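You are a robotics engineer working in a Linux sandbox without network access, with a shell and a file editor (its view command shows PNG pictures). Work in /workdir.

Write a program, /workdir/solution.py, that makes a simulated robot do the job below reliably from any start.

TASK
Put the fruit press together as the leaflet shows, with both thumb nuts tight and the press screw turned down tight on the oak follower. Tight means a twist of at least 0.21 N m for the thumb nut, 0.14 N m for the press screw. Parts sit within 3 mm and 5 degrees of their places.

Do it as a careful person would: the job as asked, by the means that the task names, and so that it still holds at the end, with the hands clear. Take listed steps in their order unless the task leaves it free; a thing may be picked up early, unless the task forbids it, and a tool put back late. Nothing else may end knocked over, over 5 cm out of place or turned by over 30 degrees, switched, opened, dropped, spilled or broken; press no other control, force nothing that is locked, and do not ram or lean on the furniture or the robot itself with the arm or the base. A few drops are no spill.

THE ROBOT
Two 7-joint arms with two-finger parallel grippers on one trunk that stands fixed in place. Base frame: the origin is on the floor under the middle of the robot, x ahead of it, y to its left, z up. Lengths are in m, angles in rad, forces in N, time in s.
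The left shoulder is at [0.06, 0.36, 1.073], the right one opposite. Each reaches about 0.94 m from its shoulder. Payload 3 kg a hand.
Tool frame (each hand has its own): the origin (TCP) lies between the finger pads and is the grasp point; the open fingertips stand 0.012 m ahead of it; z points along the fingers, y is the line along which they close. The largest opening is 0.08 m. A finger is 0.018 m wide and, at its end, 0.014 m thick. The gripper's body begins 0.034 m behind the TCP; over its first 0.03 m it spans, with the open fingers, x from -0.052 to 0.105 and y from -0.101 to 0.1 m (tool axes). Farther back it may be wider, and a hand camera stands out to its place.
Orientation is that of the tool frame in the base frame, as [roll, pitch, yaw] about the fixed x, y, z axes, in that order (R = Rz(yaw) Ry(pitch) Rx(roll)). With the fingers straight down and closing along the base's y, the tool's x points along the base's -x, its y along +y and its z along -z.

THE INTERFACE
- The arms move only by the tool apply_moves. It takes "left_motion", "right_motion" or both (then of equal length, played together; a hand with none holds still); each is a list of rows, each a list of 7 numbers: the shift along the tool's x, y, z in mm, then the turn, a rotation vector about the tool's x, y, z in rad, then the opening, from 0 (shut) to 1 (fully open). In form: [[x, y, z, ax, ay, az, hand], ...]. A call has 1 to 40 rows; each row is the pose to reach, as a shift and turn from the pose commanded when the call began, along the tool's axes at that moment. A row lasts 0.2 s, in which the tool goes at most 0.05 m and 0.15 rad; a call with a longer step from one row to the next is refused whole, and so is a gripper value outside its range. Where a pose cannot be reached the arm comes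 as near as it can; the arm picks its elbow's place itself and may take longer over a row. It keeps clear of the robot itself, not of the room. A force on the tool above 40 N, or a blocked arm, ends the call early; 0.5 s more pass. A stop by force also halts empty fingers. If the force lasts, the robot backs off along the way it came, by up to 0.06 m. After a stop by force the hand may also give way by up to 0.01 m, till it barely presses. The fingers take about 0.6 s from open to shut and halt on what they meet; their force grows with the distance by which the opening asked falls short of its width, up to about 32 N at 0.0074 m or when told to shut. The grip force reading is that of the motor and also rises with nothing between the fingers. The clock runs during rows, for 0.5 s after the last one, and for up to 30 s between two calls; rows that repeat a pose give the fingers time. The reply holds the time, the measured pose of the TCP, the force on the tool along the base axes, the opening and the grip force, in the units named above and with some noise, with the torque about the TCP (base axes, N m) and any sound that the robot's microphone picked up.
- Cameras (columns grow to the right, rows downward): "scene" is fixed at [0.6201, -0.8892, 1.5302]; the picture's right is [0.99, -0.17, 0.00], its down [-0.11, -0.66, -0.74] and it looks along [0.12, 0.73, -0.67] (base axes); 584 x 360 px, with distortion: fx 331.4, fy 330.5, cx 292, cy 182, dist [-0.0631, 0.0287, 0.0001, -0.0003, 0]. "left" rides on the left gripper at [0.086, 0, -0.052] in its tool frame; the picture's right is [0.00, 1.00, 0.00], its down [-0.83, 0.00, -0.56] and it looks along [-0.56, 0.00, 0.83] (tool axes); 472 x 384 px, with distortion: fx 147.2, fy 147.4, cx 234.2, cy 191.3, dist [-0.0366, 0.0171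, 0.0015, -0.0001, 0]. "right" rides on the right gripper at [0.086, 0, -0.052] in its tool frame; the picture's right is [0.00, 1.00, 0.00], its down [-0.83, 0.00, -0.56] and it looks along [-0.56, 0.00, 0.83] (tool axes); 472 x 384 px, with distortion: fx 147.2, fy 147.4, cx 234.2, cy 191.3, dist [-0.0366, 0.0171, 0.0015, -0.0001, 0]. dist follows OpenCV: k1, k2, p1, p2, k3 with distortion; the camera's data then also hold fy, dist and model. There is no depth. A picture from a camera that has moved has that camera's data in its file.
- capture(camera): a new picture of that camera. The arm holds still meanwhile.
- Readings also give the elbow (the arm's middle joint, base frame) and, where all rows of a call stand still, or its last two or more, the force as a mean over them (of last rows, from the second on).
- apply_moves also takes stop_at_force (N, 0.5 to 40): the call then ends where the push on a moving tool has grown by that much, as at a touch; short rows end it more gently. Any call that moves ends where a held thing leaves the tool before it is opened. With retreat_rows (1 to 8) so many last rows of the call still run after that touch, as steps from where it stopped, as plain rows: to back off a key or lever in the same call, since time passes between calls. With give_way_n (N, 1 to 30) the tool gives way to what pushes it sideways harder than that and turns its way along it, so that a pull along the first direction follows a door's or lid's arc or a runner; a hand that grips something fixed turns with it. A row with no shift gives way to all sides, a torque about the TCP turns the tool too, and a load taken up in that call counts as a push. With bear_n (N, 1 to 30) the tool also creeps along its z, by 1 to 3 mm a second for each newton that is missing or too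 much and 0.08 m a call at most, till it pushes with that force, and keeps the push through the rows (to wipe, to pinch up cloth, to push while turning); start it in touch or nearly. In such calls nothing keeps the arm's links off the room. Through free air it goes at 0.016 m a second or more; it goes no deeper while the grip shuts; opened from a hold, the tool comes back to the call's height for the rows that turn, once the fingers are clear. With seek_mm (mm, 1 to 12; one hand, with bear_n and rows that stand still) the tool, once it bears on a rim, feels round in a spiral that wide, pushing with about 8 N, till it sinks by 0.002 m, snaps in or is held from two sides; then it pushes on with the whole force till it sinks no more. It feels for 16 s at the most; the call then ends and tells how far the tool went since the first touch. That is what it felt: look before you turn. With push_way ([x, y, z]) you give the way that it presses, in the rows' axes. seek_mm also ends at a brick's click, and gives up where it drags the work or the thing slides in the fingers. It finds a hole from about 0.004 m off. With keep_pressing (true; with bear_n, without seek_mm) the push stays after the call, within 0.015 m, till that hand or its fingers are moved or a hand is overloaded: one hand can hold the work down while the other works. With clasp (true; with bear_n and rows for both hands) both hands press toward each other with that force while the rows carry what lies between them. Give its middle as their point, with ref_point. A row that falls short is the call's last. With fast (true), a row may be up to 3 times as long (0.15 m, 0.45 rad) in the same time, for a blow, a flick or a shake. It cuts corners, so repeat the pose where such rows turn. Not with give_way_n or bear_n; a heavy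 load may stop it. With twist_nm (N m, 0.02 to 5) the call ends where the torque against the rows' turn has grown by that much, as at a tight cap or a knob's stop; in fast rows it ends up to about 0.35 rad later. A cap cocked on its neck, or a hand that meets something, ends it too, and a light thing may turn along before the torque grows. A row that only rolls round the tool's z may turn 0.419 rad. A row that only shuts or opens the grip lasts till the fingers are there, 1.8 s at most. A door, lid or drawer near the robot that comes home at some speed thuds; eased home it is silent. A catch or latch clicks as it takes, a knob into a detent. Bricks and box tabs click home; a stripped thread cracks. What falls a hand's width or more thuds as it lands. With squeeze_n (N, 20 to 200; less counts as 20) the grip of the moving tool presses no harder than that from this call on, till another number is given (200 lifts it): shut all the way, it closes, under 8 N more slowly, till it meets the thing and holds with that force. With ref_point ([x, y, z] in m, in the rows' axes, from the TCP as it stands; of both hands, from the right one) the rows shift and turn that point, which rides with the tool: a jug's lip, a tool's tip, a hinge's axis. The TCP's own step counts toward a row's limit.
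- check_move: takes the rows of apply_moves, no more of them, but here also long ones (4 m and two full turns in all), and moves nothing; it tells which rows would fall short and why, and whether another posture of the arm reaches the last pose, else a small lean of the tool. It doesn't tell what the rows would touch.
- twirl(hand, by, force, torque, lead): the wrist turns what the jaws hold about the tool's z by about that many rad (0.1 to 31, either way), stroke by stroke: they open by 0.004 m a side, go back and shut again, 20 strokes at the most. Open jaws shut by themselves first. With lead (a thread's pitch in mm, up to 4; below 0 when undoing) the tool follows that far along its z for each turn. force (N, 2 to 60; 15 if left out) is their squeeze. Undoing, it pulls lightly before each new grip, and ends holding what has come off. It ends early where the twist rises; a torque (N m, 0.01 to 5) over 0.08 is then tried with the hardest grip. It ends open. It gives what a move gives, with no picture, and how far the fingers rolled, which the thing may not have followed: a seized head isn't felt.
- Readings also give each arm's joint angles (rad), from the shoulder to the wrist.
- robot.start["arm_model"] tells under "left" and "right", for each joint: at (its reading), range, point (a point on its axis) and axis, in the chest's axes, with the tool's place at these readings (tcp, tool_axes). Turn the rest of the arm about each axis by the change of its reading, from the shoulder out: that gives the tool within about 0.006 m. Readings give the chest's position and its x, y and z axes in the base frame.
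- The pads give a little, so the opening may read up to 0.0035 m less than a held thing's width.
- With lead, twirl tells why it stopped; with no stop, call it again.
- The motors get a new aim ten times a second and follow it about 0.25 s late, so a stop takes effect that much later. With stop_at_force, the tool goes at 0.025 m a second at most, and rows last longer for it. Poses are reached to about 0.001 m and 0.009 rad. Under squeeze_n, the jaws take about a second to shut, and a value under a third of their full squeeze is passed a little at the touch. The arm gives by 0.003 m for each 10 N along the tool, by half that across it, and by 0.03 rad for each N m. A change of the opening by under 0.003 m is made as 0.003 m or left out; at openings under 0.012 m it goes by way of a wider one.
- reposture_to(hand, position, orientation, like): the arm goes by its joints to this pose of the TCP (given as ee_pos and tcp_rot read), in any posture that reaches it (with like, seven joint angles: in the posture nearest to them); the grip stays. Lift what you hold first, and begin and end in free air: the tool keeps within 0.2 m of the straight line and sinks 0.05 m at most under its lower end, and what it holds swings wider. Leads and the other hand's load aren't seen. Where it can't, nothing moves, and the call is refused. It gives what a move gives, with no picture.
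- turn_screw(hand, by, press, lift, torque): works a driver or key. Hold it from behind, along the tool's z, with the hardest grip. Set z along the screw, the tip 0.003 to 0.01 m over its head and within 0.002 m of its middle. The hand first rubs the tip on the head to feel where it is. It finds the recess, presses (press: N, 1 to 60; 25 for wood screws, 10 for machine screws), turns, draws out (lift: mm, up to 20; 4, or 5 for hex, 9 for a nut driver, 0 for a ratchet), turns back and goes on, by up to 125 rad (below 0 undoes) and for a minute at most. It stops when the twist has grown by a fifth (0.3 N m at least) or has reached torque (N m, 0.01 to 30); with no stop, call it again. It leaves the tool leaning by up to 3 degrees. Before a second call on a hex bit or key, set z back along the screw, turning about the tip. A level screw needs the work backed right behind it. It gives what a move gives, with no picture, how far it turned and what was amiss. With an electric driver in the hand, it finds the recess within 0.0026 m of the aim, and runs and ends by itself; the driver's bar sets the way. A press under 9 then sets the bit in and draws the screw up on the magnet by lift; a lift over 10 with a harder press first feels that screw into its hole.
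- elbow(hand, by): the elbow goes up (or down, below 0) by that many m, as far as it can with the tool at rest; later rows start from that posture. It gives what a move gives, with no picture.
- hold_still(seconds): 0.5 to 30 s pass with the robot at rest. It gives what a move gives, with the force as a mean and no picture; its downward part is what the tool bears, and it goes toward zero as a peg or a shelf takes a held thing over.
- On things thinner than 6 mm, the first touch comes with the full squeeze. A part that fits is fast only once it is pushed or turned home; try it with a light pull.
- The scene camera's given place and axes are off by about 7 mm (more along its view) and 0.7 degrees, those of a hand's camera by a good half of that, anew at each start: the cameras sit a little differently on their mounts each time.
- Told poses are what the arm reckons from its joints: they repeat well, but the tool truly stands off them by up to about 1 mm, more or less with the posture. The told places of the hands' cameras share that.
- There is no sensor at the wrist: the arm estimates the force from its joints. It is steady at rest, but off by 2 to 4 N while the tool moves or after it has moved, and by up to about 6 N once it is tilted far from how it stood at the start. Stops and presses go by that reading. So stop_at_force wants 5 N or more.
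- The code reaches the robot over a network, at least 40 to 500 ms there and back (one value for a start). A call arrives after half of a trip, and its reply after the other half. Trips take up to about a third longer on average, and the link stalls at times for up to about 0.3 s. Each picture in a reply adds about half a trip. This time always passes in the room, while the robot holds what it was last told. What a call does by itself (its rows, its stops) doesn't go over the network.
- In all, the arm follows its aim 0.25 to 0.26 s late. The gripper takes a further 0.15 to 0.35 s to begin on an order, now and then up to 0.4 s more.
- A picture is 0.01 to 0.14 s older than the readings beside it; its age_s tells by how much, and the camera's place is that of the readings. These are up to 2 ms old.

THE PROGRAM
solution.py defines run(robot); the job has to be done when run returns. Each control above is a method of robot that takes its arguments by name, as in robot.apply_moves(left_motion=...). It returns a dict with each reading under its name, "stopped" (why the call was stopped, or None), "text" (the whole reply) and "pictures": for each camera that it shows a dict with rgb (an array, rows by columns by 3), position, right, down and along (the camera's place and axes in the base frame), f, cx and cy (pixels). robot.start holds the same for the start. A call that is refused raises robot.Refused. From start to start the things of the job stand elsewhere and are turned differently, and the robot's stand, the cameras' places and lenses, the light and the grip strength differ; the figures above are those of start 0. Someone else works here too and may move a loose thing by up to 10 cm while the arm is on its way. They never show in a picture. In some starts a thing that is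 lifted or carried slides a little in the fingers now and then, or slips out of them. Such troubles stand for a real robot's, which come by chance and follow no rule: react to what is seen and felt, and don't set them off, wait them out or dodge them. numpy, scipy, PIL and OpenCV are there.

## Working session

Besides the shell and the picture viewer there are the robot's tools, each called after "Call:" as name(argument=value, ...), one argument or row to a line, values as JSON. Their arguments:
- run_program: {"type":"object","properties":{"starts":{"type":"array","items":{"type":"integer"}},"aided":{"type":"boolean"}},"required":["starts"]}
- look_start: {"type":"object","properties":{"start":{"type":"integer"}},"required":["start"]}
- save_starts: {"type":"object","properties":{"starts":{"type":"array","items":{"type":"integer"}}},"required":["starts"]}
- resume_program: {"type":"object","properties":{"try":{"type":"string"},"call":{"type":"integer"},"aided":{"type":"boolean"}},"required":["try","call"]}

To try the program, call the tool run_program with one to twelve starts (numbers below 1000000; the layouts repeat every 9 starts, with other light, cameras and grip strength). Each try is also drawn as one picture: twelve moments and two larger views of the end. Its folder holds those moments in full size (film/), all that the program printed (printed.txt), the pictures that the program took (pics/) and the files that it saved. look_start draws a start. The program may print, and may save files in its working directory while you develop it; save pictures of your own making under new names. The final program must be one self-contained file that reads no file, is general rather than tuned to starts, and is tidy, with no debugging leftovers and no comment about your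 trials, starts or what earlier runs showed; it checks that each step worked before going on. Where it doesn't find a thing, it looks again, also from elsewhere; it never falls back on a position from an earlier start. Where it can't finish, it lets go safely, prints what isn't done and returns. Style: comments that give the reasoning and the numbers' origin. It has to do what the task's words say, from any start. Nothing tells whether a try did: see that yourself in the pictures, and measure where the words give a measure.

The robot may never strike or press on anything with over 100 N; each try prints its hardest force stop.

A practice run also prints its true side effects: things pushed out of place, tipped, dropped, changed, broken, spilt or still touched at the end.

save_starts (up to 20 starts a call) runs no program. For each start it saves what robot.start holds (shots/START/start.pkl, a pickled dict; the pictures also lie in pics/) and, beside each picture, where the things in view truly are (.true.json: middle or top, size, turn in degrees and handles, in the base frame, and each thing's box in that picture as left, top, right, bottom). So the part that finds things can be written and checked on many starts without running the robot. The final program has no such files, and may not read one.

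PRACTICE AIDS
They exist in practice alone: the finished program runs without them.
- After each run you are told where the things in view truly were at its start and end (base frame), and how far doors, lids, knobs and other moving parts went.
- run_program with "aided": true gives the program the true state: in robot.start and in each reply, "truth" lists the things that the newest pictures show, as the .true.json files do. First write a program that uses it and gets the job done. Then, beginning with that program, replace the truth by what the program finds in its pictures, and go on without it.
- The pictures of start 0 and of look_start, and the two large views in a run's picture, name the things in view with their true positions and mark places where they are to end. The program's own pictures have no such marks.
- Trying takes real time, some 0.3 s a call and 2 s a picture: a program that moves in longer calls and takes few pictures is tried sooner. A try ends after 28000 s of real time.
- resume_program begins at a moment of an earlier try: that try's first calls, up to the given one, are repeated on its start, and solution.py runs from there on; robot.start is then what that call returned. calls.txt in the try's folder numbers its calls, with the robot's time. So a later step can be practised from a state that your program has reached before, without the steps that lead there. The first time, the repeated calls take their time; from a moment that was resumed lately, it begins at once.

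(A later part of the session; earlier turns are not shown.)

Call:
run_program(
  starts=[1,2,3,4,5,6,7,8,9],
  aided=true,
)

```text
start 1: the program ran to its end; ended at 50 s after 30 calls; force stops 0; side effects: none; picture: runs/011_start1/film.png
truly, at the start (base frame, m): press base middle [0.758, 0.123, 0.843], turned -84.0 degrees; pierced drain disc middle [0.754, 0.598, 0.748], turned -82.0 degrees; basket stave middle [0.567, 0.366, 0.8], turned -59.0 degrees; basket stave middle [0.599, 0.313, 0.8], turned -59.0 degrees; basket stave middle [0.612, 0.393, 0.8], turned -59.0 degrees; basket stave middle [0.644, 0.34, 0.8], turned -59.0 degrees; basket stave middle [0.656, 0.42, 0.8], turned -59.0 degrees; basket stave middle [0.688, 0.367, 0.8], turned -59.0 degrees; basket stave middle [0.696, -0.116, 0.8], turned -74.0 degrees; basket stave middle [0.713, -0.176, 0.8], turned -74.0 degrees; basket stave middle [0.746, -0.102, 0.8], turned -74.0 degrees; basket stave middle [0.763, -0.162, 0.8], turned -74.0 degrees; basket stave middle [0.796, -0.088, 0.8], turned -74.0 degrees; black hoop middle [0.832, 0.403, 0.75], turned -82.0 degrees; oak follower middle [0.912, -0.121, 0.799], turned -79.0 degrees; red crossbar middle [0.882, -0.241, 0.753], turned 5.0 degrees
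truly, at the end (base frame, m): press base middle [0.758, 0.123, 0.843], turned -84.0 degrees; pierced drain disc middle [0.754, 0.598, 0.748], turned -82.0 degrees; basket stave middle [0.567, 0.366, 0.8], turned -59.0 degrees; basket stave middle [0.599, 0.313, 0.8], turned -59.0 degrees; basket stave middle [0.612, 0.393, 0.8], turned -59.0 degrees; basket stave middle [0.644, 0.34, 0.8], turned -59.0 degrees; basket stave middle [0.656, 0.42, 0.8], turned -59.0 degrees; basket stave middle [0.688, 0.367, 0.8], turned -59.0 degrees; basket stave middle [0.696, -0.116, 0.8], turned -74.0 degrees; basket stave middle [0.713, -0.176, 0.8], turned -74.0 degrees; basket stave middle [0.746, -0.102, 0.8], turned -74.0 degrees; basket stave middle [0.763, -0.162, 0.8], turned -74.0 degrees; basket stave middle [0.796, -0.088, 0.8], turned -74.0 degrees; black hoop middle [0.832, 0.403, 0.75], turned -82.0 degrees; oak follower middle [0.912, -0.121, 0.799], turned -79.0 degrees; red crossbar middle [0.882, -0.241, 0.753], turned 5.0 degrees
OFF [0.722 0.091 0.99 ] [-0.0027 -0.0027 -0.0006] 0.724
OFF [0.747 0.108 0.99 ] [ 0.0002 -0.0094 -0.0005] 0.692
OFF [0.689 0.068 1.   ] [ 0.0113  0.0138 -0.0033] 0.742
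OFF [ 0.79  -0.236  0.99 ] [-0.1884  0.0131 -0.0102] 0.664
OFF [ 0.7   -0.176  0.93 ] [-0.1227  0.0522 -0.0192] 0.582
OFF [ 0.6  -0.42  1.03] [-0.2637  0.1627 -0.0557] 0.484

start 2: the program ran to its end; ended at 45 s after 30 calls; force stops 0; side effects: none; picture: runs/011_start2/film.png
truly, at the start (base frame, m): press base middle [0.804, 0.026, 0.843], turned -98.0 degrees; pierced drain disc middle [0.839, 0.467, 0.748], turned -77.0 degrees; basket stave middle [0.615, 0.343, 0.8], turned -107.0 degrees; basket stave middle [0.598, 0.283, 0.8], turned -107.0 degrees; basket stave middle [0.665, 0.328, 0.8], turned -107.0 degrees; basket stave middle [0.648, 0.269, 0.8], turned -107.0 degrees; basket stave middle [0.715, 0.313, 0.8], turned -107.0 degrees; basket stave middle [0.697, 0.254, 0.8], turned -107.0 degrees; basket stave middle [0.657, -0.208, 0.8], turned -85.0 degrees; basket stave middle [0.662, -0.27, 0.8], turned -85.0 degrees; basket stave middle [0.709, -0.204, 0.8], turned -85.0 degrees; basket stave middle [0.714, -0.266, 0.8], turned -85.0 degrees; basket stave middle [0.761, -0.2, 0.8], turned -85.0 degrees; black hoop middle [0.857, 0.306, 0.75], turned -86.0 degrees; oak follower middle [0.91, -0.221, 0.799], turned -94.0 degrees; red crossbar middle [0.878, -0.343, 0.753], turned 9.0 degrees
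truly, at the end (base frame, m): press base middle [0.804, 0.026, 0.843], turned -98.0 degrees; pierced drain disc middle [0.839, 0.467, 0.748], turned -77.0 degrees; basket stave middle [0.615, 0.343, 0.8], turned -107.0 degrees; basket stave middle [0.598, 0.283, 0.8], turned -107.0 degrees; basket stave middle [0.665, 0.328, 0.8], turned -107.0 degrees; basket stave middle [0.648, 0.269, 0.8], turned -107.0 degrees; basket stave middle [0.715, 0.313, 0.8], turned -107.0 degrees; basket stave middle [0.697, 0.254, 0.8], turned -107.0 degrees; basket stave middle [0.657, -0.208, 0.8], turned -85.0 degrees; basket stave middle [0.662, -0.27, 0.8], turned -85.0 degrees; basket stave middle [0.709, -0.204, 0.8], turned -85.0 degrees; basket stave middle [0.714, -0.266, 0.8], turned -85.0 degrees; basket stave middle [0.761, -0.2, 0.8], turned -85.0 degrees; black hoop middle [0.857, 0.306, 0.75], turned -86.0 degrees; oak follower middle [0.91, -0.221, 0.799], turned -94.0 degrees; red crossbar middle [0.878, -0.343, 0.753], turned 9.0 degrees
OFF [ 0.729 -0.021  1.   ] [ 0.0088  0.0046 -0.0029] 0.731
OFF [ 0.79  -0.336  0.99 ] [-0.0517 -0.0001 -0.0011] 0.654
OFF [ 0.7   -0.276  0.93 ] [-0.032   0.0152 -0.0093] 0.561
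OFF [ 0.6  -0.42  1.03] [-0.0676  0.0371 -0.0228] 0.484

start 3: the program ran to its end; ended at 42 s after 30 calls; force stops 0; side effects: none; picture: runs/011_start3/film.png
truly, at the start (base frame, m): press base middle [0.814, -0.13, 0.843], turned -95.0 degrees; pierced drain disc middle [0.942, 0.291, 0.748], turned -99.0 degrees; basket stave middle [0.664, 0.158, 0.8], turned -97.0 degrees; basket stave middle [0.657, 0.096, 0.8], turned -97.0 degrees; basket stave middle [0.715, 0.152, 0.8], turned -97.0 degrees; basket stave middle [0.708, 0.09, 0.8], turned -97.0 degrees; basket stave middle [0.767, 0.146, 0.8], turned -97.0 degrees; basket stave middle [0.76, 0.084, 0.8], turned -97.0 degrees; basket stave middle [0.62, -0.374, 0.8], turned -100.0 degrees; basket stave middle [0.609, -0.435, 0.8], turned -100.0 degrees; basket stave middle [0.671, -0.383, 0.8], turned -100.0 degrees; basket stave middle [0.66, -0.444, 0.8], turned -100.0 degrees; basket stave middle [0.722, -0.393, 0.8], turned -100.0 degrees; black hoop middle [0.897, 0.11, 0.75], turned -97.0 degrees; oak follower middle [0.867, -0.418, 0.799], turned -96.0 degrees; red crossbar middle [0.698, -0.532, 0.753], turned -7.0 degrees
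truly, at the end (base frame, m): press base middle [0.814, -0.13, 0.843], turned -95.0 degrees; pierced drain disc middle [0.942, 0.291, 0.748], turned -99.0 degrees; basket stave middle [0.664, 0.158, 0.8], turned -97.0 degrees; basket stave middle [0.657, 0.096, 0.8], turned -97.0 degrees; basket stave middle [0.715, 0.152, 0.8], turned -97.0 degrees; basket stave middle [0.708, 0.09, 0.8], turned -97.0 degrees; basket stave middle [0.767, 0.146, 0.8], turned -97.0 degrees; basket stave middle [0.76, 0.084, 0.8], turned -97.0 degrees; basket stave middle [0.62, -0.374, 0.8], turned -100.0 degrees; basket stave middle [0.609, -0.435, 0.8], turned -100.0 degrees; basket stave middle [0.671, -0.383, 0.8], turned -100.0 degrees; basket stave middle [0.66, -0.444, 0.8], turned -100.0 degrees; basket stave middle [0.722, -0.393, 0.8], turned -100.0 degrees; black hoop middle [0.897, 0.11, 0.75], turned -97.0 degrees; oak follower middle [0.867, -0.418, 0.799], turned -96.0 degrees; red crossbar middle [0.698, -0.532, 0.753], turned -7.0 degrees
OFF [ 0.769 -0.094  0.99 ] [-0.0169  0.0632  0.0086] 0.764
OFF [ 0.777 -0.099  0.99 ] [-0.024   0.0685  0.0084] 0.774
OFF [ 0.803 -0.115  0.99 ] [-0.0233  0.098   0.0089] 0.742
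OFF [ 0.744 -0.077  1.   ] [-0.0103  0.0373  0.0057] 0.792
OFF [0.79  0.229 0.99 ] [-0.3482 -0.1649 -0.0065] 0.665
OFF [0.7   0.169 0.93 ] [-0.209  -0.196  -0.0148] 0.583
OFF [0.6  0.42 1.03] [-0.382  -0.5099 -0.0462] 0.484

start 4: the program ran to its end; ended at 46 s after 30 calls; force stops 0; side effects: none; picture: runs/011_start4/film.png
truly, at the start (base frame, m): press base middle [0.765, 0.011, 0.843], turned -79.0 degrees; pierced drain disc middle [0.849, 0.514, 0.748], turned -107.0 degrees; basket stave middle [0.611, 0.319, 0.8], turned -82.0 degrees; basket stave middle [0.62, 0.258, 0.8], turned -82.0 degrees; basket stave middle [0.662, 0.327, 0.8], turned -82.0 degrees; basket stave middle [0.671, 0.265, 0.8], turned -82.0 degrees; basket stave middle [0.714, 0.334, 0.8], turned -82.0 degrees; basket stave middle [0.723, 0.273, 0.8], turned -82.0 degrees; basket stave middle [0.652, -0.209, 0.8], turned -83.0 degrees; basket stave middle [0.659, -0.27, 0.8], turned -83.0 degrees; basket stave middle [0.704, -0.202, 0.8], turned -83.0 degrees; basket stave middle [0.711, -0.264, 0.8], turned -83.0 degrees; basket stave middle [0.755, -0.196, 0.8], turned -83.0 degrees; black hoop middle [0.873, 0.304, 0.75], turned -95.0 degrees; oak follower middle [0.86, -0.212, 0.799], turned -83.0 degrees; red crossbar middle [0.772, -0.336, 0.753], turned 8.0 degrees
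truly, at the end (base frame, m): press base middle [0.765, 0.011, 0.843], turned -79.0 degrees; pierced drain disc middle [0.849, 0.514, 0.748], turned -107.0 degrees; basket stave middle [0.611, 0.319, 0.8], turned -82.0 degrees; basket stave middle [0.62, 0.258, 0.8], turned -82.0 degrees; basket stave middle [0.662, 0.327, 0.8], turned -82.0 degrees; basket stave middle [0.671, 0.265, 0.8], turned -82.0 degrees; basket stave middle [0.714, 0.334, 0.8], turned -82.0 degrees; basket stave middle [0.723, 0.273, 0.8], turned -82.0 degrees; basket stave middle [0.652, -0.209, 0.8], turned -83.0 degrees; basket stave middle [0.659, -0.27, 0.8], turned -83.0 degrees; basket stave middle [0.704, -0.202, 0.8], turned -83.0 degrees; basket stave middle [0.711, -0.264, 0.8], turned -83.0 degrees; basket stave middle [0.755, -0.196, 0.8], turned -83.0 degrees; black hoop middle [0.873, 0.304, 0.75], turned -95.0 degrees; oak follower middle [0.86, -0.212, 0.799], turned -83.0 degrees; red crossbar middle [0.772, -0.336, 0.753], turned 8.0 degrees

start 5: the program ran to its end; ended at 46 s after 30 calls; force stops 0; side effects: none; picture: runs/011_start5/film.png
truly, at the start (base frame, m): press base middle [0.779, -0.075, 0.843], turned -103.0 degrees; pierced drain disc middle [0.908, 0.369, 0.748], turned -105.0 degrees; basket stave middle [0.633, 0.208, 0.8], turned -83.0 degrees; basket stave middle [0.64, 0.146, 0.8], turned -83.0 degrees; basket stave middle [0.684, 0.214, 0.8], turned -83.0 degrees; basket stave middle [0.692, 0.152, 0.8], turned -83.0 degrees; basket stave middle [0.736, 0.22, 0.8], turned -83.0 degrees; basket stave middle [0.743, 0.158, 0.8], turned -83.0 degrees; basket stave middle [0.635, -0.312, 0.8], turned -96.0 degrees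; basket stave middle [0.628, -0.374, 0.8], turned -96.0 degrees; basket stave middle [0.687, -0.318, 0.8], turned -96.0 degrees; basket stave middle [0.68, -0.38, 0.8], turned -96.0 degrees; basket stave middle [0.738, -0.324, 0.8], turned -96.0 degrees; black hoop middle [0.883, 0.201, 0.75], turned -88.0 degrees; oak follower middle [0.914, -0.334, 0.799], turned -92.0 degrees; red crossbar middle [0.798, -0.454, 0.753], turned -3.0 degrees
truly, at the end (base frame, m): press base middle [0.779, -0.075, 0.843], turned -103.0 degrees; pierced drain disc middle [0.908, 0.369, 0.748], turned -105.0 degrees; basket stave middle [0.633, 0.208, 0.8], turned -83.0 degrees; basket stave middle [0.64, 0.146, 0.8], turned -83.0 degrees; basket stave middle [0.684, 0.214, 0.8], turned -83.0 degrees; basket stave middle [0.692, 0.152, 0.8], turned -83.0 degrees; basket stave middle [0.736, 0.22, 0.8], turned -83.0 degrees; basket stave middle [0.743, 0.158, 0.8], turned -83.0 degrees; basket stave middle [0.635, -0.312, 0.8], turned -96.0 degrees; basket stave middle [0.628, -0.374, 0.8], turned -96.0 degrees; basket stave middle [0.687, -0.318, 0.8], turned -96.0 degrees; basket stave middle [0.68, -0.38, 0.8], turned -96.0 degrees; basket stave middle [0.738, -0.324, 0.8], turned -96.0 degrees; black hoop middle [0.883, 0.201, 0.75], turned -88.0 degrees; oak follower middle [0.914, -0.334, 0.799], turned -92.0 degrees; red crossbar middle [0.798, -0.454, 0.753], turned -3.0 degrees
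OFF [ 0.707 -0.027  1.   ] [ 0.0113 -0.0072 -0.0029] 0.735
OFF [0.79  0.282 0.99 ] [-0.0733  0.0039 -0.0036] 0.658
OFF [0.7   0.222 0.93 ] [-0.0446 -0.0179 -0.0122] 0.57
OFF [0.6  0.42 1.03] [-0.1069 -0.0528 -0.0339] 0.484

start 6: the program ran to its end; ended at 49 s after 30 calls; force stops 0; side effects: none; picture: runs/011_start6/film.png
truly, at the start (base frame, m): press base middle [0.773, -0.078, 0.843], turned -95.0 degrees; pierced drain disc middle [0.908, 0.356, 0.748], turned -85.0 degrees; basket stave middle [0.664, 0.262, 0.8], turned -102.0 degrees; basket stave middle [0.651, 0.202, 0.8], turned -102.0 degrees; basket stave middle [0.715, 0.251, 0.8], turned -102.0 degrees; basket stave middle [0.702, 0.191, 0.8], turned -102.0 degrees; basket stave middle [0.766, 0.24, 0.8], turned -102.0 degrees; basket stave middle [0.753, 0.18, 0.8], turned -102.0 degrees; basket stave middle [0.661, -0.289, 0.8], turned -90.0 degrees; basket stave middle [0.66, -0.351, 0.8], turned -90.0 degrees; basket stave middle [0.713, -0.289, 0.8], turned -90.0 degrees; basket stave middle [0.712, -0.351, 0.8], turned -90.0 degrees; basket stave middle [0.765, -0.289, 0.8], turned -90.0 degrees; black hoop middle [0.904, 0.18, 0.75], turned -92.0 degrees; oak follower middle [0.869, -0.316, 0.799], turned -88.0 degrees; red crossbar middle [0.856, -0.448, 0.753], turned -1.0 degrees
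truly, at the end (base frame, m): press base middle [0.773, -0.078, 0.843], turned -95.0 degrees; pierced drain disc middle [0.908, 0.356, 0.748], turned -85.0 degrees; basket stave middle [0.664, 0.262, 0.8], turned -102.0 degrees; basket stave middle [0.651, 0.202, 0.8], turned -102.0 degrees; basket stave middle [0.715, 0.251, 0.8], turned -102.0 degrees; basket stave middle [0.702, 0.191, 0.8], turned -102.0 degrees; basket stave middle [0.766, 0.24, 0.8], turned -102.0 degrees; basket stave middle [0.753, 0.18, 0.8], turned -102.0 degrees; basket stave middle [0.661, -0.289, 0.8], turned -90.0 degrees; basket stave middle [0.66, -0.351, 0.8], turned -90.0 degrees; basket stave middle [0.713, -0.289, 0.8], turned -90.0 degrees; basket stave middle [0.712, -0.351, 0.8], turned -90.0 degrees; basket stave middle [0.765, -0.289, 0.8], turned -90.0 degrees; black hoop middle [0.904, 0.18, 0.75], turned -92.0 degrees; oak follower middle [0.869, -0.316, 0.799], turned -88.0 degrees; red crossbar middle [0.856, -0.448, 0.753], turned -1.0 degrees
OFF [ 0.701 -0.028  1.   ] [ 0.0081 -0.0049 -0.0016] 0.731
OFF [0.79  0.281 0.99 ] [-0.0485  0.0063 -0.0003] 0.658
OFF [0.7   0.221 0.93 ] [-0.03   -0.0092 -0.007 ] 0.571
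OFF [0.6  0.42 1.03] [-0.0735 -0.0301 -0.021 ] 0.484

start 7: the program ran to its end; ended at 46 s after 30 calls; force stops 0; side effects: none; picture: runs/011_start7/film.png
truly, at the start (base frame, m): press base middle [0.74, -0.011, 0.843], turned -92.0 degrees; pierced drain disc middle [0.892, 0.417, 0.748], turned -84.0 degrees; basket stave middle [0.632, 0.252, 0.8], turned -76.0 degrees; basket stave middle [0.647, 0.191, 0.8], turned -76.0 degrees; basket stave middle [0.683, 0.264, 0.8], turned -76.0 degrees; basket stave middle [0.697, 0.204, 0.8], turned -76.0 degrees; basket stave middle [0.733, 0.276, 0.8], turned -76.0 degrees; basket stave middle [0.748, 0.216, 0.8], turned -76.0 degrees; basket stave middle [0.621, -0.216, 0.8], turned -91.0 degrees; basket stave middle [0.62, -0.278, 0.8], turned -91.0 degrees; basket stave middle [0.673, -0.217, 0.8], turned -91.0 degrees; basket stave middle [0.672, -0.279, 0.8], turned -91.0 degrees; basket stave middle [0.725, -0.218, 0.8], turned -91.0 degrees; black hoop middle [0.922, 0.246, 0.75], turned -82.0 degrees; oak follower middle [0.828, -0.247, 0.799], turned -84.0 degrees; red crossbar middle [0.783, -0.412, 0.753], turned 3.0 degrees
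truly, at the end (base frame, m): press base middle [0.74, -0.011, 0.843], turned -92.0 degrees; pierced drain disc middle [0.892, 0.417, 0.748], turned -84.0 degrees; basket stave middle [0.632, 0.252, 0.8], turned -76.0 degrees; basket stave middle [0.647, 0.191, 0.8], turned -76.0 degrees; basket stave middle [0.683, 0.264, 0.8], turned -76.0 degrees; basket stave middle [0.697, 0.204, 0.8], turned -76.0 degrees; basket stave middle [0.733, 0.276, 0.8], turned -76.0 degrees; basket stave middle [0.748, 0.216, 0.8], turned -76.0 degrees; basket stave middle [0.621, -0.216, 0.8], turned -91.0 degrees; basket stave middle [0.62, -0.278, 0.8], turned -91.0 degrees; basket stave middle [0.673, -0.217, 0.8], turned -91.0 degrees; basket stave middle [0.672, -0.279, 0.8], turned -91.0 degrees; basket stave middle [0.725, -0.218, 0.8], turned -91.0 degrees; black hoop middle [0.922, 0.246, 0.75], turned -82.0 degrees; oak follower middle [0.828, -0.247, 0.799], turned -84.0 degrees; red crossbar middle [0.783, -0.412, 0.753], turned 3.0 degrees

start 8: the program ran to its end; ended at 50 s after 30 calls; force stops 0; side effects: none; picture: runs/011_start8/film.png
truly, at the start (base frame, m): press base middle [0.807, 0.117, 0.843], turned -78.0 degrees; pierced drain disc middle [0.854, 0.593, 0.748], turned -104.0 degrees; basket stave middle [0.587, 0.35, 0.8], turned -75.0 degrees; basket stave middle [0.603, 0.29, 0.8], turned -75.0 degrees; basket stave middle [0.638, 0.363, 0.8], turned -75.0 degrees; basket stave middle [0.653, 0.303, 0.8], turned -75.0 degrees; basket stave middle [0.688, 0.376, 0.8], turned -75.0 degrees; basket stave middle [0.704, 0.316, 0.8], turned -75.0 degrees; basket stave middle [0.711, -0.115, 0.8], turned -102.0 degrees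; basket stave middle [0.698, -0.176, 0.8], turned -102.0 degrees; basket stave middle [0.762, -0.126, 0.8], turned -102.0 degrees; basket stave middle [0.749, -0.186, 0.8], turned -102.0 degrees; basket stave middle [0.813, -0.136, 0.8], turned -102.0 degrees; black hoop middle [0.848, 0.403, 0.75], turned -84.0 degrees; oak follower middle [0.92, -0.12, 0.799], turned -83.0 degrees; red crossbar middle [0.819, -0.28, 0.753], turned 9.0 degrees
truly, at the end (base frame, m): press base middle [0.807, 0.117, 0.843], turned -78.0 degrees; pierced drain disc middle [0.854, 0.593, 0.748], turned -104.0 degrees; basket stave middle [0.587, 0.35, 0.8], turned -75.0 degrees; basket stave middle [0.603, 0.29, 0.8], turned -75.0 degrees; basket stave middle [0.638, 0.363, 0.8], turned -75.0 degrees; basket stave middle [0.653, 0.303, 0.8], turned -75.0 degrees; basket stave middle [0.688, 0.376, 0.8], turned -75.0 degrees; basket stave middle [0.704, 0.316, 0.8], turned -75.0 degrees; basket stave middle [0.711, -0.115, 0.8], turned -102.0 degrees; basket stave middle [0.698, -0.176, 0.8], turned -102.0 degrees; basket stave middle [0.762, -0.126, 0.8], turned -102.0 degrees; basket stave middle [0.749, -0.186, 0.8], turned -102.0 degrees; basket stave middle [0.813, -0.136, 0.8], turned -102.0 degrees; black hoop middle [0.848, 0.403, 0.75], turned -84.0 degrees; oak follower middle [0.92, -0.12, 0.799], turned -83.0 degrees; red crossbar middle [0.819, -0.28, 0.753], turned 9.0 degrees
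OFF [0.754 0.141 0.99 ] [-0.0003  0.0021  0.0005] 0.652
OFF [0.761 0.083 0.99 ] [-0.0122 -0.0459  0.0064] 0.752
OFF [0.77  0.088 0.99 ] [-0.0198 -0.0507  0.0064] 0.762
OFF [0.795 0.104 0.99 ] [-0.0189 -0.081   0.0071] 0.73
OFF [0.736 0.067 1.   ] [-0.0087 -0.0195  0.0036] 0.78
OFF [ 0.79 -0.24  0.99] [-0.3444  0.1565 -0.0049] 0.663
OFF [ 0.7  -0.18  0.93] [-0.214   0.1913 -0.0126] 0.58
OFF [ 0.6  -0.42  1.03] [-0.3781  0.4767 -0.0388] 0.484

start 9: the program ran to its end; ended at 42 s after 30 calls; force stops 0; side effects: none; picture: runs/011_start9/film.png
truly, at the start (base frame, m): press base middle [0.753, -0.043, 0.843], turned -81.0 degrees; pierced drain disc middle [0.91, 0.425, 0.748], turned -96.0 degrees; basket stave middle [0.627, 0.289, 0.8], turned -99.0 degrees; basket stave middle [0.616, 0.228, 0.8], turned -99.0 degrees; basket stave middle [0.678, 0.281, 0.8], turned -99.0 degrees; basket stave middle [0.668, 0.22, 0.8], turned -99.0 degrees; basket stave middle [0.729, 0.272, 0.8], turned -99.0 degrees; basket stave middle [0.719, 0.211, 0.8], turned -99.0 degrees; basket stave middle [0.631, -0.271, 0.8], turned -84.0 degrees; basket stave middle [0.638, -0.333, 0.8], turned -84.0 degrees; basket stave middle [0.683, -0.266, 0.8], turned -84.0 degrees; basket stave middle [0.689, -0.327, 0.8], turned -84.0 degrees; basket stave middle [0.734, -0.26, 0.8], turned -84.0 degrees; black hoop middle [0.88, 0.216, 0.75], turned -91.0 degrees; oak follower middle [0.87, -0.297, 0.799], turned -83.0 degrees; red crossbar middle [0.838, -0.424, 0.753], turned 0.0 degrees
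truly, at the end (base frame, m): press base middle [0.753, -0.043, 0.843], turned -81.0 degrees; pierced drain disc middle [0.91, 0.425, 0.748], turned -96.0 degrees; basket stave middle [0.627, 0.289, 0.8], turned -99.0 degrees; basket stave middle [0.616, 0.228, 0.8], turned -99.0 degrees; basket stave middle [0.678, 0.281, 0.8], turned -99.0 degrees; basket stave middle [0.668, 0.22, 0.8], turned -99.0 degrees; basket stave middle [0.729, 0.272, 0.8], turned -99.0 degrees; basket stave middle [0.719, 0.211, 0.8], turned -99.0 degrees; basket stave middle [0.631, -0.271, 0.8], turned -84.0 degrees; basket stave middle [0.638, -0.333, 0.8], turned -84.0 degrees; basket stave middle [0.683, -0.266, 0.8], turned -84.0 degrees; basket stave middle [0.689, -0.327, 0.8], turned -84.0 degrees; basket stave middle [0.734, -0.26, 0.8], turned -84.0 degrees; black hoop middle [0.88, 0.216, 0.75], turned -91.0 degrees; oak follower middle [0.87, -0.297, 0.799], turned -83.0 degrees; red crossbar middle [0.838, -0.424, 0.753], turned 0.0 degrees
```

```bash
cd /workdir; ls runs; for d in runs/01[1-9]*; do stat -c '%y %n' $d/start.pk $d/rs2.pkl; done
```

```text
002_start1
003_start0
004_start0
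005_start0
006_start0
007_start0
008_start0
009_start0
010_start0
011_start1
011_start2
011_start3
011_start4
011_start5
011_start6
011_start7
011_start8
011_start9
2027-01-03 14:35:38.813059039 +0000 runs/011_start1/start.pk
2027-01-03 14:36:16.893894298 +0000 runs/011_start1/rs2.pkl
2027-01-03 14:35:39.129774062 +0000 runs/011_start2/start.pk
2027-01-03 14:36:13.879372703 +0000 runs/011_start2/rs2.pkl
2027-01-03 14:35:39.013840044 +0000 runs/011_start3/start.pk
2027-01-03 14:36:13.209057494 +0000 runs/011_start3/rs2.pkl
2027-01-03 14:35:09.011512787 +0000 runs/011_start4/start.pk
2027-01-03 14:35:46.394479936 +0000 runs/011_start4/rs2.pkl
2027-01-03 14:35:08.929930236 +0000 runs/011_start5/start.pk
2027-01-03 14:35:46.937919387 +0000 runs/011_start5/rs2.pkl
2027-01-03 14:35:09.185857395 +0000 runs/011_start6/start.pk
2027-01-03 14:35:47.851795197 +0000 runs/011_start6/rs2.pkl
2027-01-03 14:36:01.837679911 +0000 runs/011_start7/start.pk
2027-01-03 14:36:36.227347556 +0000 runs/011_start7/rs2.pkl
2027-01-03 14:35:38.753229711 +0000 runs/011_start8/start.pk
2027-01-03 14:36:16.895691309 +0000 runs/011_start8/rs2.pkl
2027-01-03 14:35:08.929930236 +0000 runs/011_start9/start.pk
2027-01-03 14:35:43.306437634 +0000 runs/011_start9/rs2.pkl
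```

```bash
cd /workdir; ls; ls dev runs; cat dev/lib0.py dev/lib1.py dev/cam.py
```

```text
dev
pics
runs
shots
solution.py
start0
tmp
dev:
__pycache__
cam.py
e1.py
e2.py
e3.py
e4.py
e5.py
e6.py
fit0.py
lib0.py
lib1.py
show.py

runs:
002_start1
003_start0
004_start0
005_start0
006_start0
007_start0
008_start0
009_start0
010_start0
011_start1
011_start2
011_start3
011_start4
011_start5
011_start6
011_start7
011_start8
011_start9
import numpy as np, cv2, pickle, time
from scipy.spatial.transform import Rotation as Rot
def rpy(r): return Rot.from_euler('xyz', r).as_matrix()
def down(yaw=0.0, pitch=0.0):
    # fingers down, camera toward the robot at yaw 0; pitch>0 leans fingers forward (+x)
    return Rot.from_euler('z', yaw).as_matrix() @ Rot.from_euler('y', -pitch).as_matrix() @ np.diag([-1.,1,-1])
class Bot:
    def __init__(s, robot):
        s.r = robot; s.last = robot.start; s.open = {h: min(1,robot.start[h+'_gripper_width']/0.08) for h in('left','right')}; s.n=0
    def pose(s,h): return np.array(s.last[h+'_ee_pos']), rpy(s.last[h+'_tcp_rot'])
    def rows(s,h,p,R,o,step=0.04,rot=0.14):
        p0,R0=s.pose(h)
        d=R0.T@(np.array(p)-p0); w=Rot.from_matrix(R0.T@R).as_rotvec()
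        n=int(max(1,np.ceil(np.linalg.norm(d)/step),np.ceil(np.linalg.norm(w)/rot)))
        return [[*(d*1000*k/n),*(w*k/n),o] for k in range(1,n+1)]
    def move(s,h,p,R=None,o=None,step=0.04,hold=0,**kw):
        if R is None: R=s.pose(h)[1]
        if o is not None: s.open[h]=o
        rows=s.rows(h,p,R,s.open[h],step)
        rows+= [rows[-1]]*hold
        rows=[[float(x) for x in r] for r in rows]
        s.last=s.r.apply_moves(**{h+'_motion':rows},**kw)
        if s.last['stopped']: print('STOP',s.last['stopped'])
        return s.last
    def snap(s,c,name=None):
        r=s.r.capture(camera=c)
        p=r['pictures'][c]
        s.n+=1
        pickle.dump(dict(pic=p,tcp=s.pose(c) if c!='scene' else None,truth=r.get('truth')),open(f'{name or s.n}.pkl','wb'))
        return p
SH={'left':np.array([0.06,0.36,1.073]),'right':np.array([0.06,-0.36,1.073])}
def stretch(h,p,R):
    z=R[:,2]; v=np.array(p)-0.207*z-SH[h]; a=v@z; rho=np.linalg.norm(v-a*z)
    return np.hypot(a,rho-0.088)
def camat(c,R):
    return np.array(c)-R@np.array([0.086,0,-0.052])
def lean(yaw,ang,toward):
    # fingers lean by ang toward the horizontal direction 'toward'
    ax=np.array([np.sin(toward),-np.cos(toward),0])
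    return Rot.from_rotvec(ax*ang).as_matrix()@down(yaw)
def rel(b,h,d,n=1,hold=0,w=(0,0,0),**kw):
    R=b.pose(h)[1]; d=R.T@np.array(d,float)*1000; w=R.T@np.array(w,float)
    rows=[[*map(float,d*k/n),*map(float,w*k/n),float(b.open[h])] for k in range(1,n+1)]
    b.last=b.r.apply_moves(**{h+'_motion':rows+[rows[-1]]*hold},**kw); return b.last
def P(r,h='right',t=''): print(t,r['time'],r[h+'_ee_pos'],r[h+'_tcp_rot'],r[h+'_wrist_force'],r[h+'_ft_torque'],r[h+'_gripper_width'],r[h+'_finger_force'],(r['stopped'] or '')[:90])
Z=np.array([0,0,1.])
import sys; sys.path.insert(0,'/workdir/dev')
from fit0 import *
pb,cr=pickle.load(open('/workdir/tmp/base.pk','rb')); cl=pickle.load(open('/workdir/tmp/cl.pk','rb'))
CAL={'left':cl,'right':cr}
def ori(yaw,ln): return Rot.from_rotvec([ln[1],-ln[0],0]).as_matrix()@down(yaw)
class Arm:
    def __init__(s,b,h):
        s.b=b;s.h=h;s.o=b.open[h];s.yaw=0.;s.sync()
    def sync(s):
        s.p,s.R=s.b.pose(s.h); z=s.R[:,2]; n=np.hypot(z[0],z[1]); s.ln=z[:2]/max(n,1e-9)*np.arctan2(n,-z[2])
        M=Rot.from_rotvec([s.ln[1],-s.ln[0],0]).as_matrix().T@s.R; y=np.arctan2(-M[1,0],-M[0,0])
        q7=s.b.last[s.h+'_joint angles'][6]; az=np.arctan2(*(s.p-SH[s.h])[1::-1]); g=az+q7*(1 if s.h=='left' else -1)
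        s.yaw=y+2*np.pi*np.round((g-y)/2/np.pi)
    def go(s,p=None,yaw=None,ln=None,o=None,step=0.04,hold=0,**kw):
        p=s.p if p is None else np.array(p,float); yaw=s.yaw if yaw is None else yaw; ln=s.ln if ln is None else np.array(ln,float)
        if abs(yaw-s.yaw)>2.8: s.go((p+s.p)/2,(yaw+s.yaw)/2,(ln+s.ln)/2)
        if o is not None: s.o=o
        n=int(max(1,np.ceil(np.linalg.norm(p-s.p)/step),np.ceil((abs(yaw-s.yaw)+np.linalg.norm(ln-s.ln))/0.14)))
        rows=[]
        for k in range(1,n+1):
            t=k/n; R=ori(s.yaw+t*(yaw-s.yaw),s.ln+t*(ln-s.ln))
            rows.append([*map(float,s.R.T@(p-s.p)*1000*t),*map(float,Rot.from_matrix(s.R.T@R).as_rotvec()),float(s.o)])
        r=s.b.last=s.b.r.apply_moves(**{s.h+'_motion':rows+[rows[-1]]*hold},**kw)
        mp,mR=s.b.pose(s.h)
        if r['stopped'] and "row's line" in r['stopped']:
            e=(p-s.p)/np.linalg.norm(p-s.p); s.p=s.p+e*(e@(mp-s.p))
        elif r['stopped'] or 'bear_n' in kw: s.sync(); print('STOP',r['stopped'])
        else:
            s.p,s.R,s.yaw,s.ln=p,R,yaw,ln
            if np.linalg.norm(mp-p)>0.002: print('OFF',np.round(p,3),np.round(mp-p,4),round(stretch(s.h,p,R),3))
        return r
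    def P(s,t=''): P(s.b.last,s.h,t)
    def fityaw(s,yaw,p,per=np.pi):
        az=np.arctan2(*(np.array(p)-SH[s.h])[1::-1]); mid=az+(-0.5 if s.h=='left' else 0.5)
        return yaw+per*np.round((mid-yaw)/per)
def V(x,y,z=0): return np.array([x,y,z],float)
def U(a): return V(np.cos(a),np.sin(a))
def sock(p,c):
    L=[]
    for k in range(11):
        a=p['yaw']+k*2*np.pi/11
        L.append(rect([p['x']+p['rs']*np.cos(a),p['y']+p['rs']*np.sin(a),p['zr']],a+np.pi/2,p['w'],p['t'],5,2))
    return [(cat(L),(1,0,0))]
import numpy as np, cv2, pickle
class Cam:
    def __init__(s,p):
        s.rgb=p['rgb']; s.p=np.array(p['position'],float); 
        R=np.array([p['right'],p['down'],p['along']],float); u,_,v=np.linalg.svd(R); s.R=u@v
        s.f=np.array([p['f'],p['fy']]); s.c=np.array([p['cx'],p['cy']]); s.d=np.array(p['dist'],float)
    def proj(s,P):
        q=(np.asarray(P,float)-s.p)@s.R.T
        x=q[...,0]/q[...,2]; y=q[...,1]/q[...,2]; r2=x*x+y*y
        k1,k2,p1,p2,k3=s.d; g=1+r2*(k1+r2*(k2+r2*k3))
        return np.stack([x*g+2*p1*x*y+p2*(r2+2*x*x),y*g+p1*(r2+2*y*y)+2*p2*x*y],-1)*s.f+s.c
    def ray(s,uv):
        uv=np.asarray(uv,float); K=np.array([[s.f[0],0,s.c[0]],[0,s.f[1],s.c[1]],[0,0,1]])
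        n=cv2.undistortPointsIter(uv.reshape(-1,1,2),K,s.d,None,None,(3,50,1e-9)).reshape(uv.shape)
        d=np.concatenate([n,np.ones(uv.shape[:-1]+(1,))],-1)@s.R
        return d/np.linalg.norm(d,axis=-1,keepdims=True)
    def onz(s,uv,z):
        d=s.ray(uv); return s.p+d*((z-s.p[2])/d[...,2:3])
def load(f): return Cam(pickle.load(open(f,'rb'))['pic'])
def tri(obs):
    A=np.zeros((3,3));b=np.zeros(3)
    for c,uv in obs:
        d=c.ray(uv);M=np.eye(3)-np.outer(d,d);A+=M;b+=M@c.p
    P=np.linalg.solve(A,b)
    return P,[np.round(c.proj(P)-uv,1) for c,uv in obs]
def ortho(c,cx,cy,z,half,res=0.0005):
    n=int(2*half/res); a=(np.arange(n)-n/2+.5)*res
    X,Y=np.meshgrid(cx-a,cy-a,indexing='ij')
    uv=c.proj(np.stack([X,Y,X*0+z],-1)).astype(np.float32)
    return cv2.remap(c.rgb,uv[...,0],uv[...,1],cv2.INTER_CUBIC)
```

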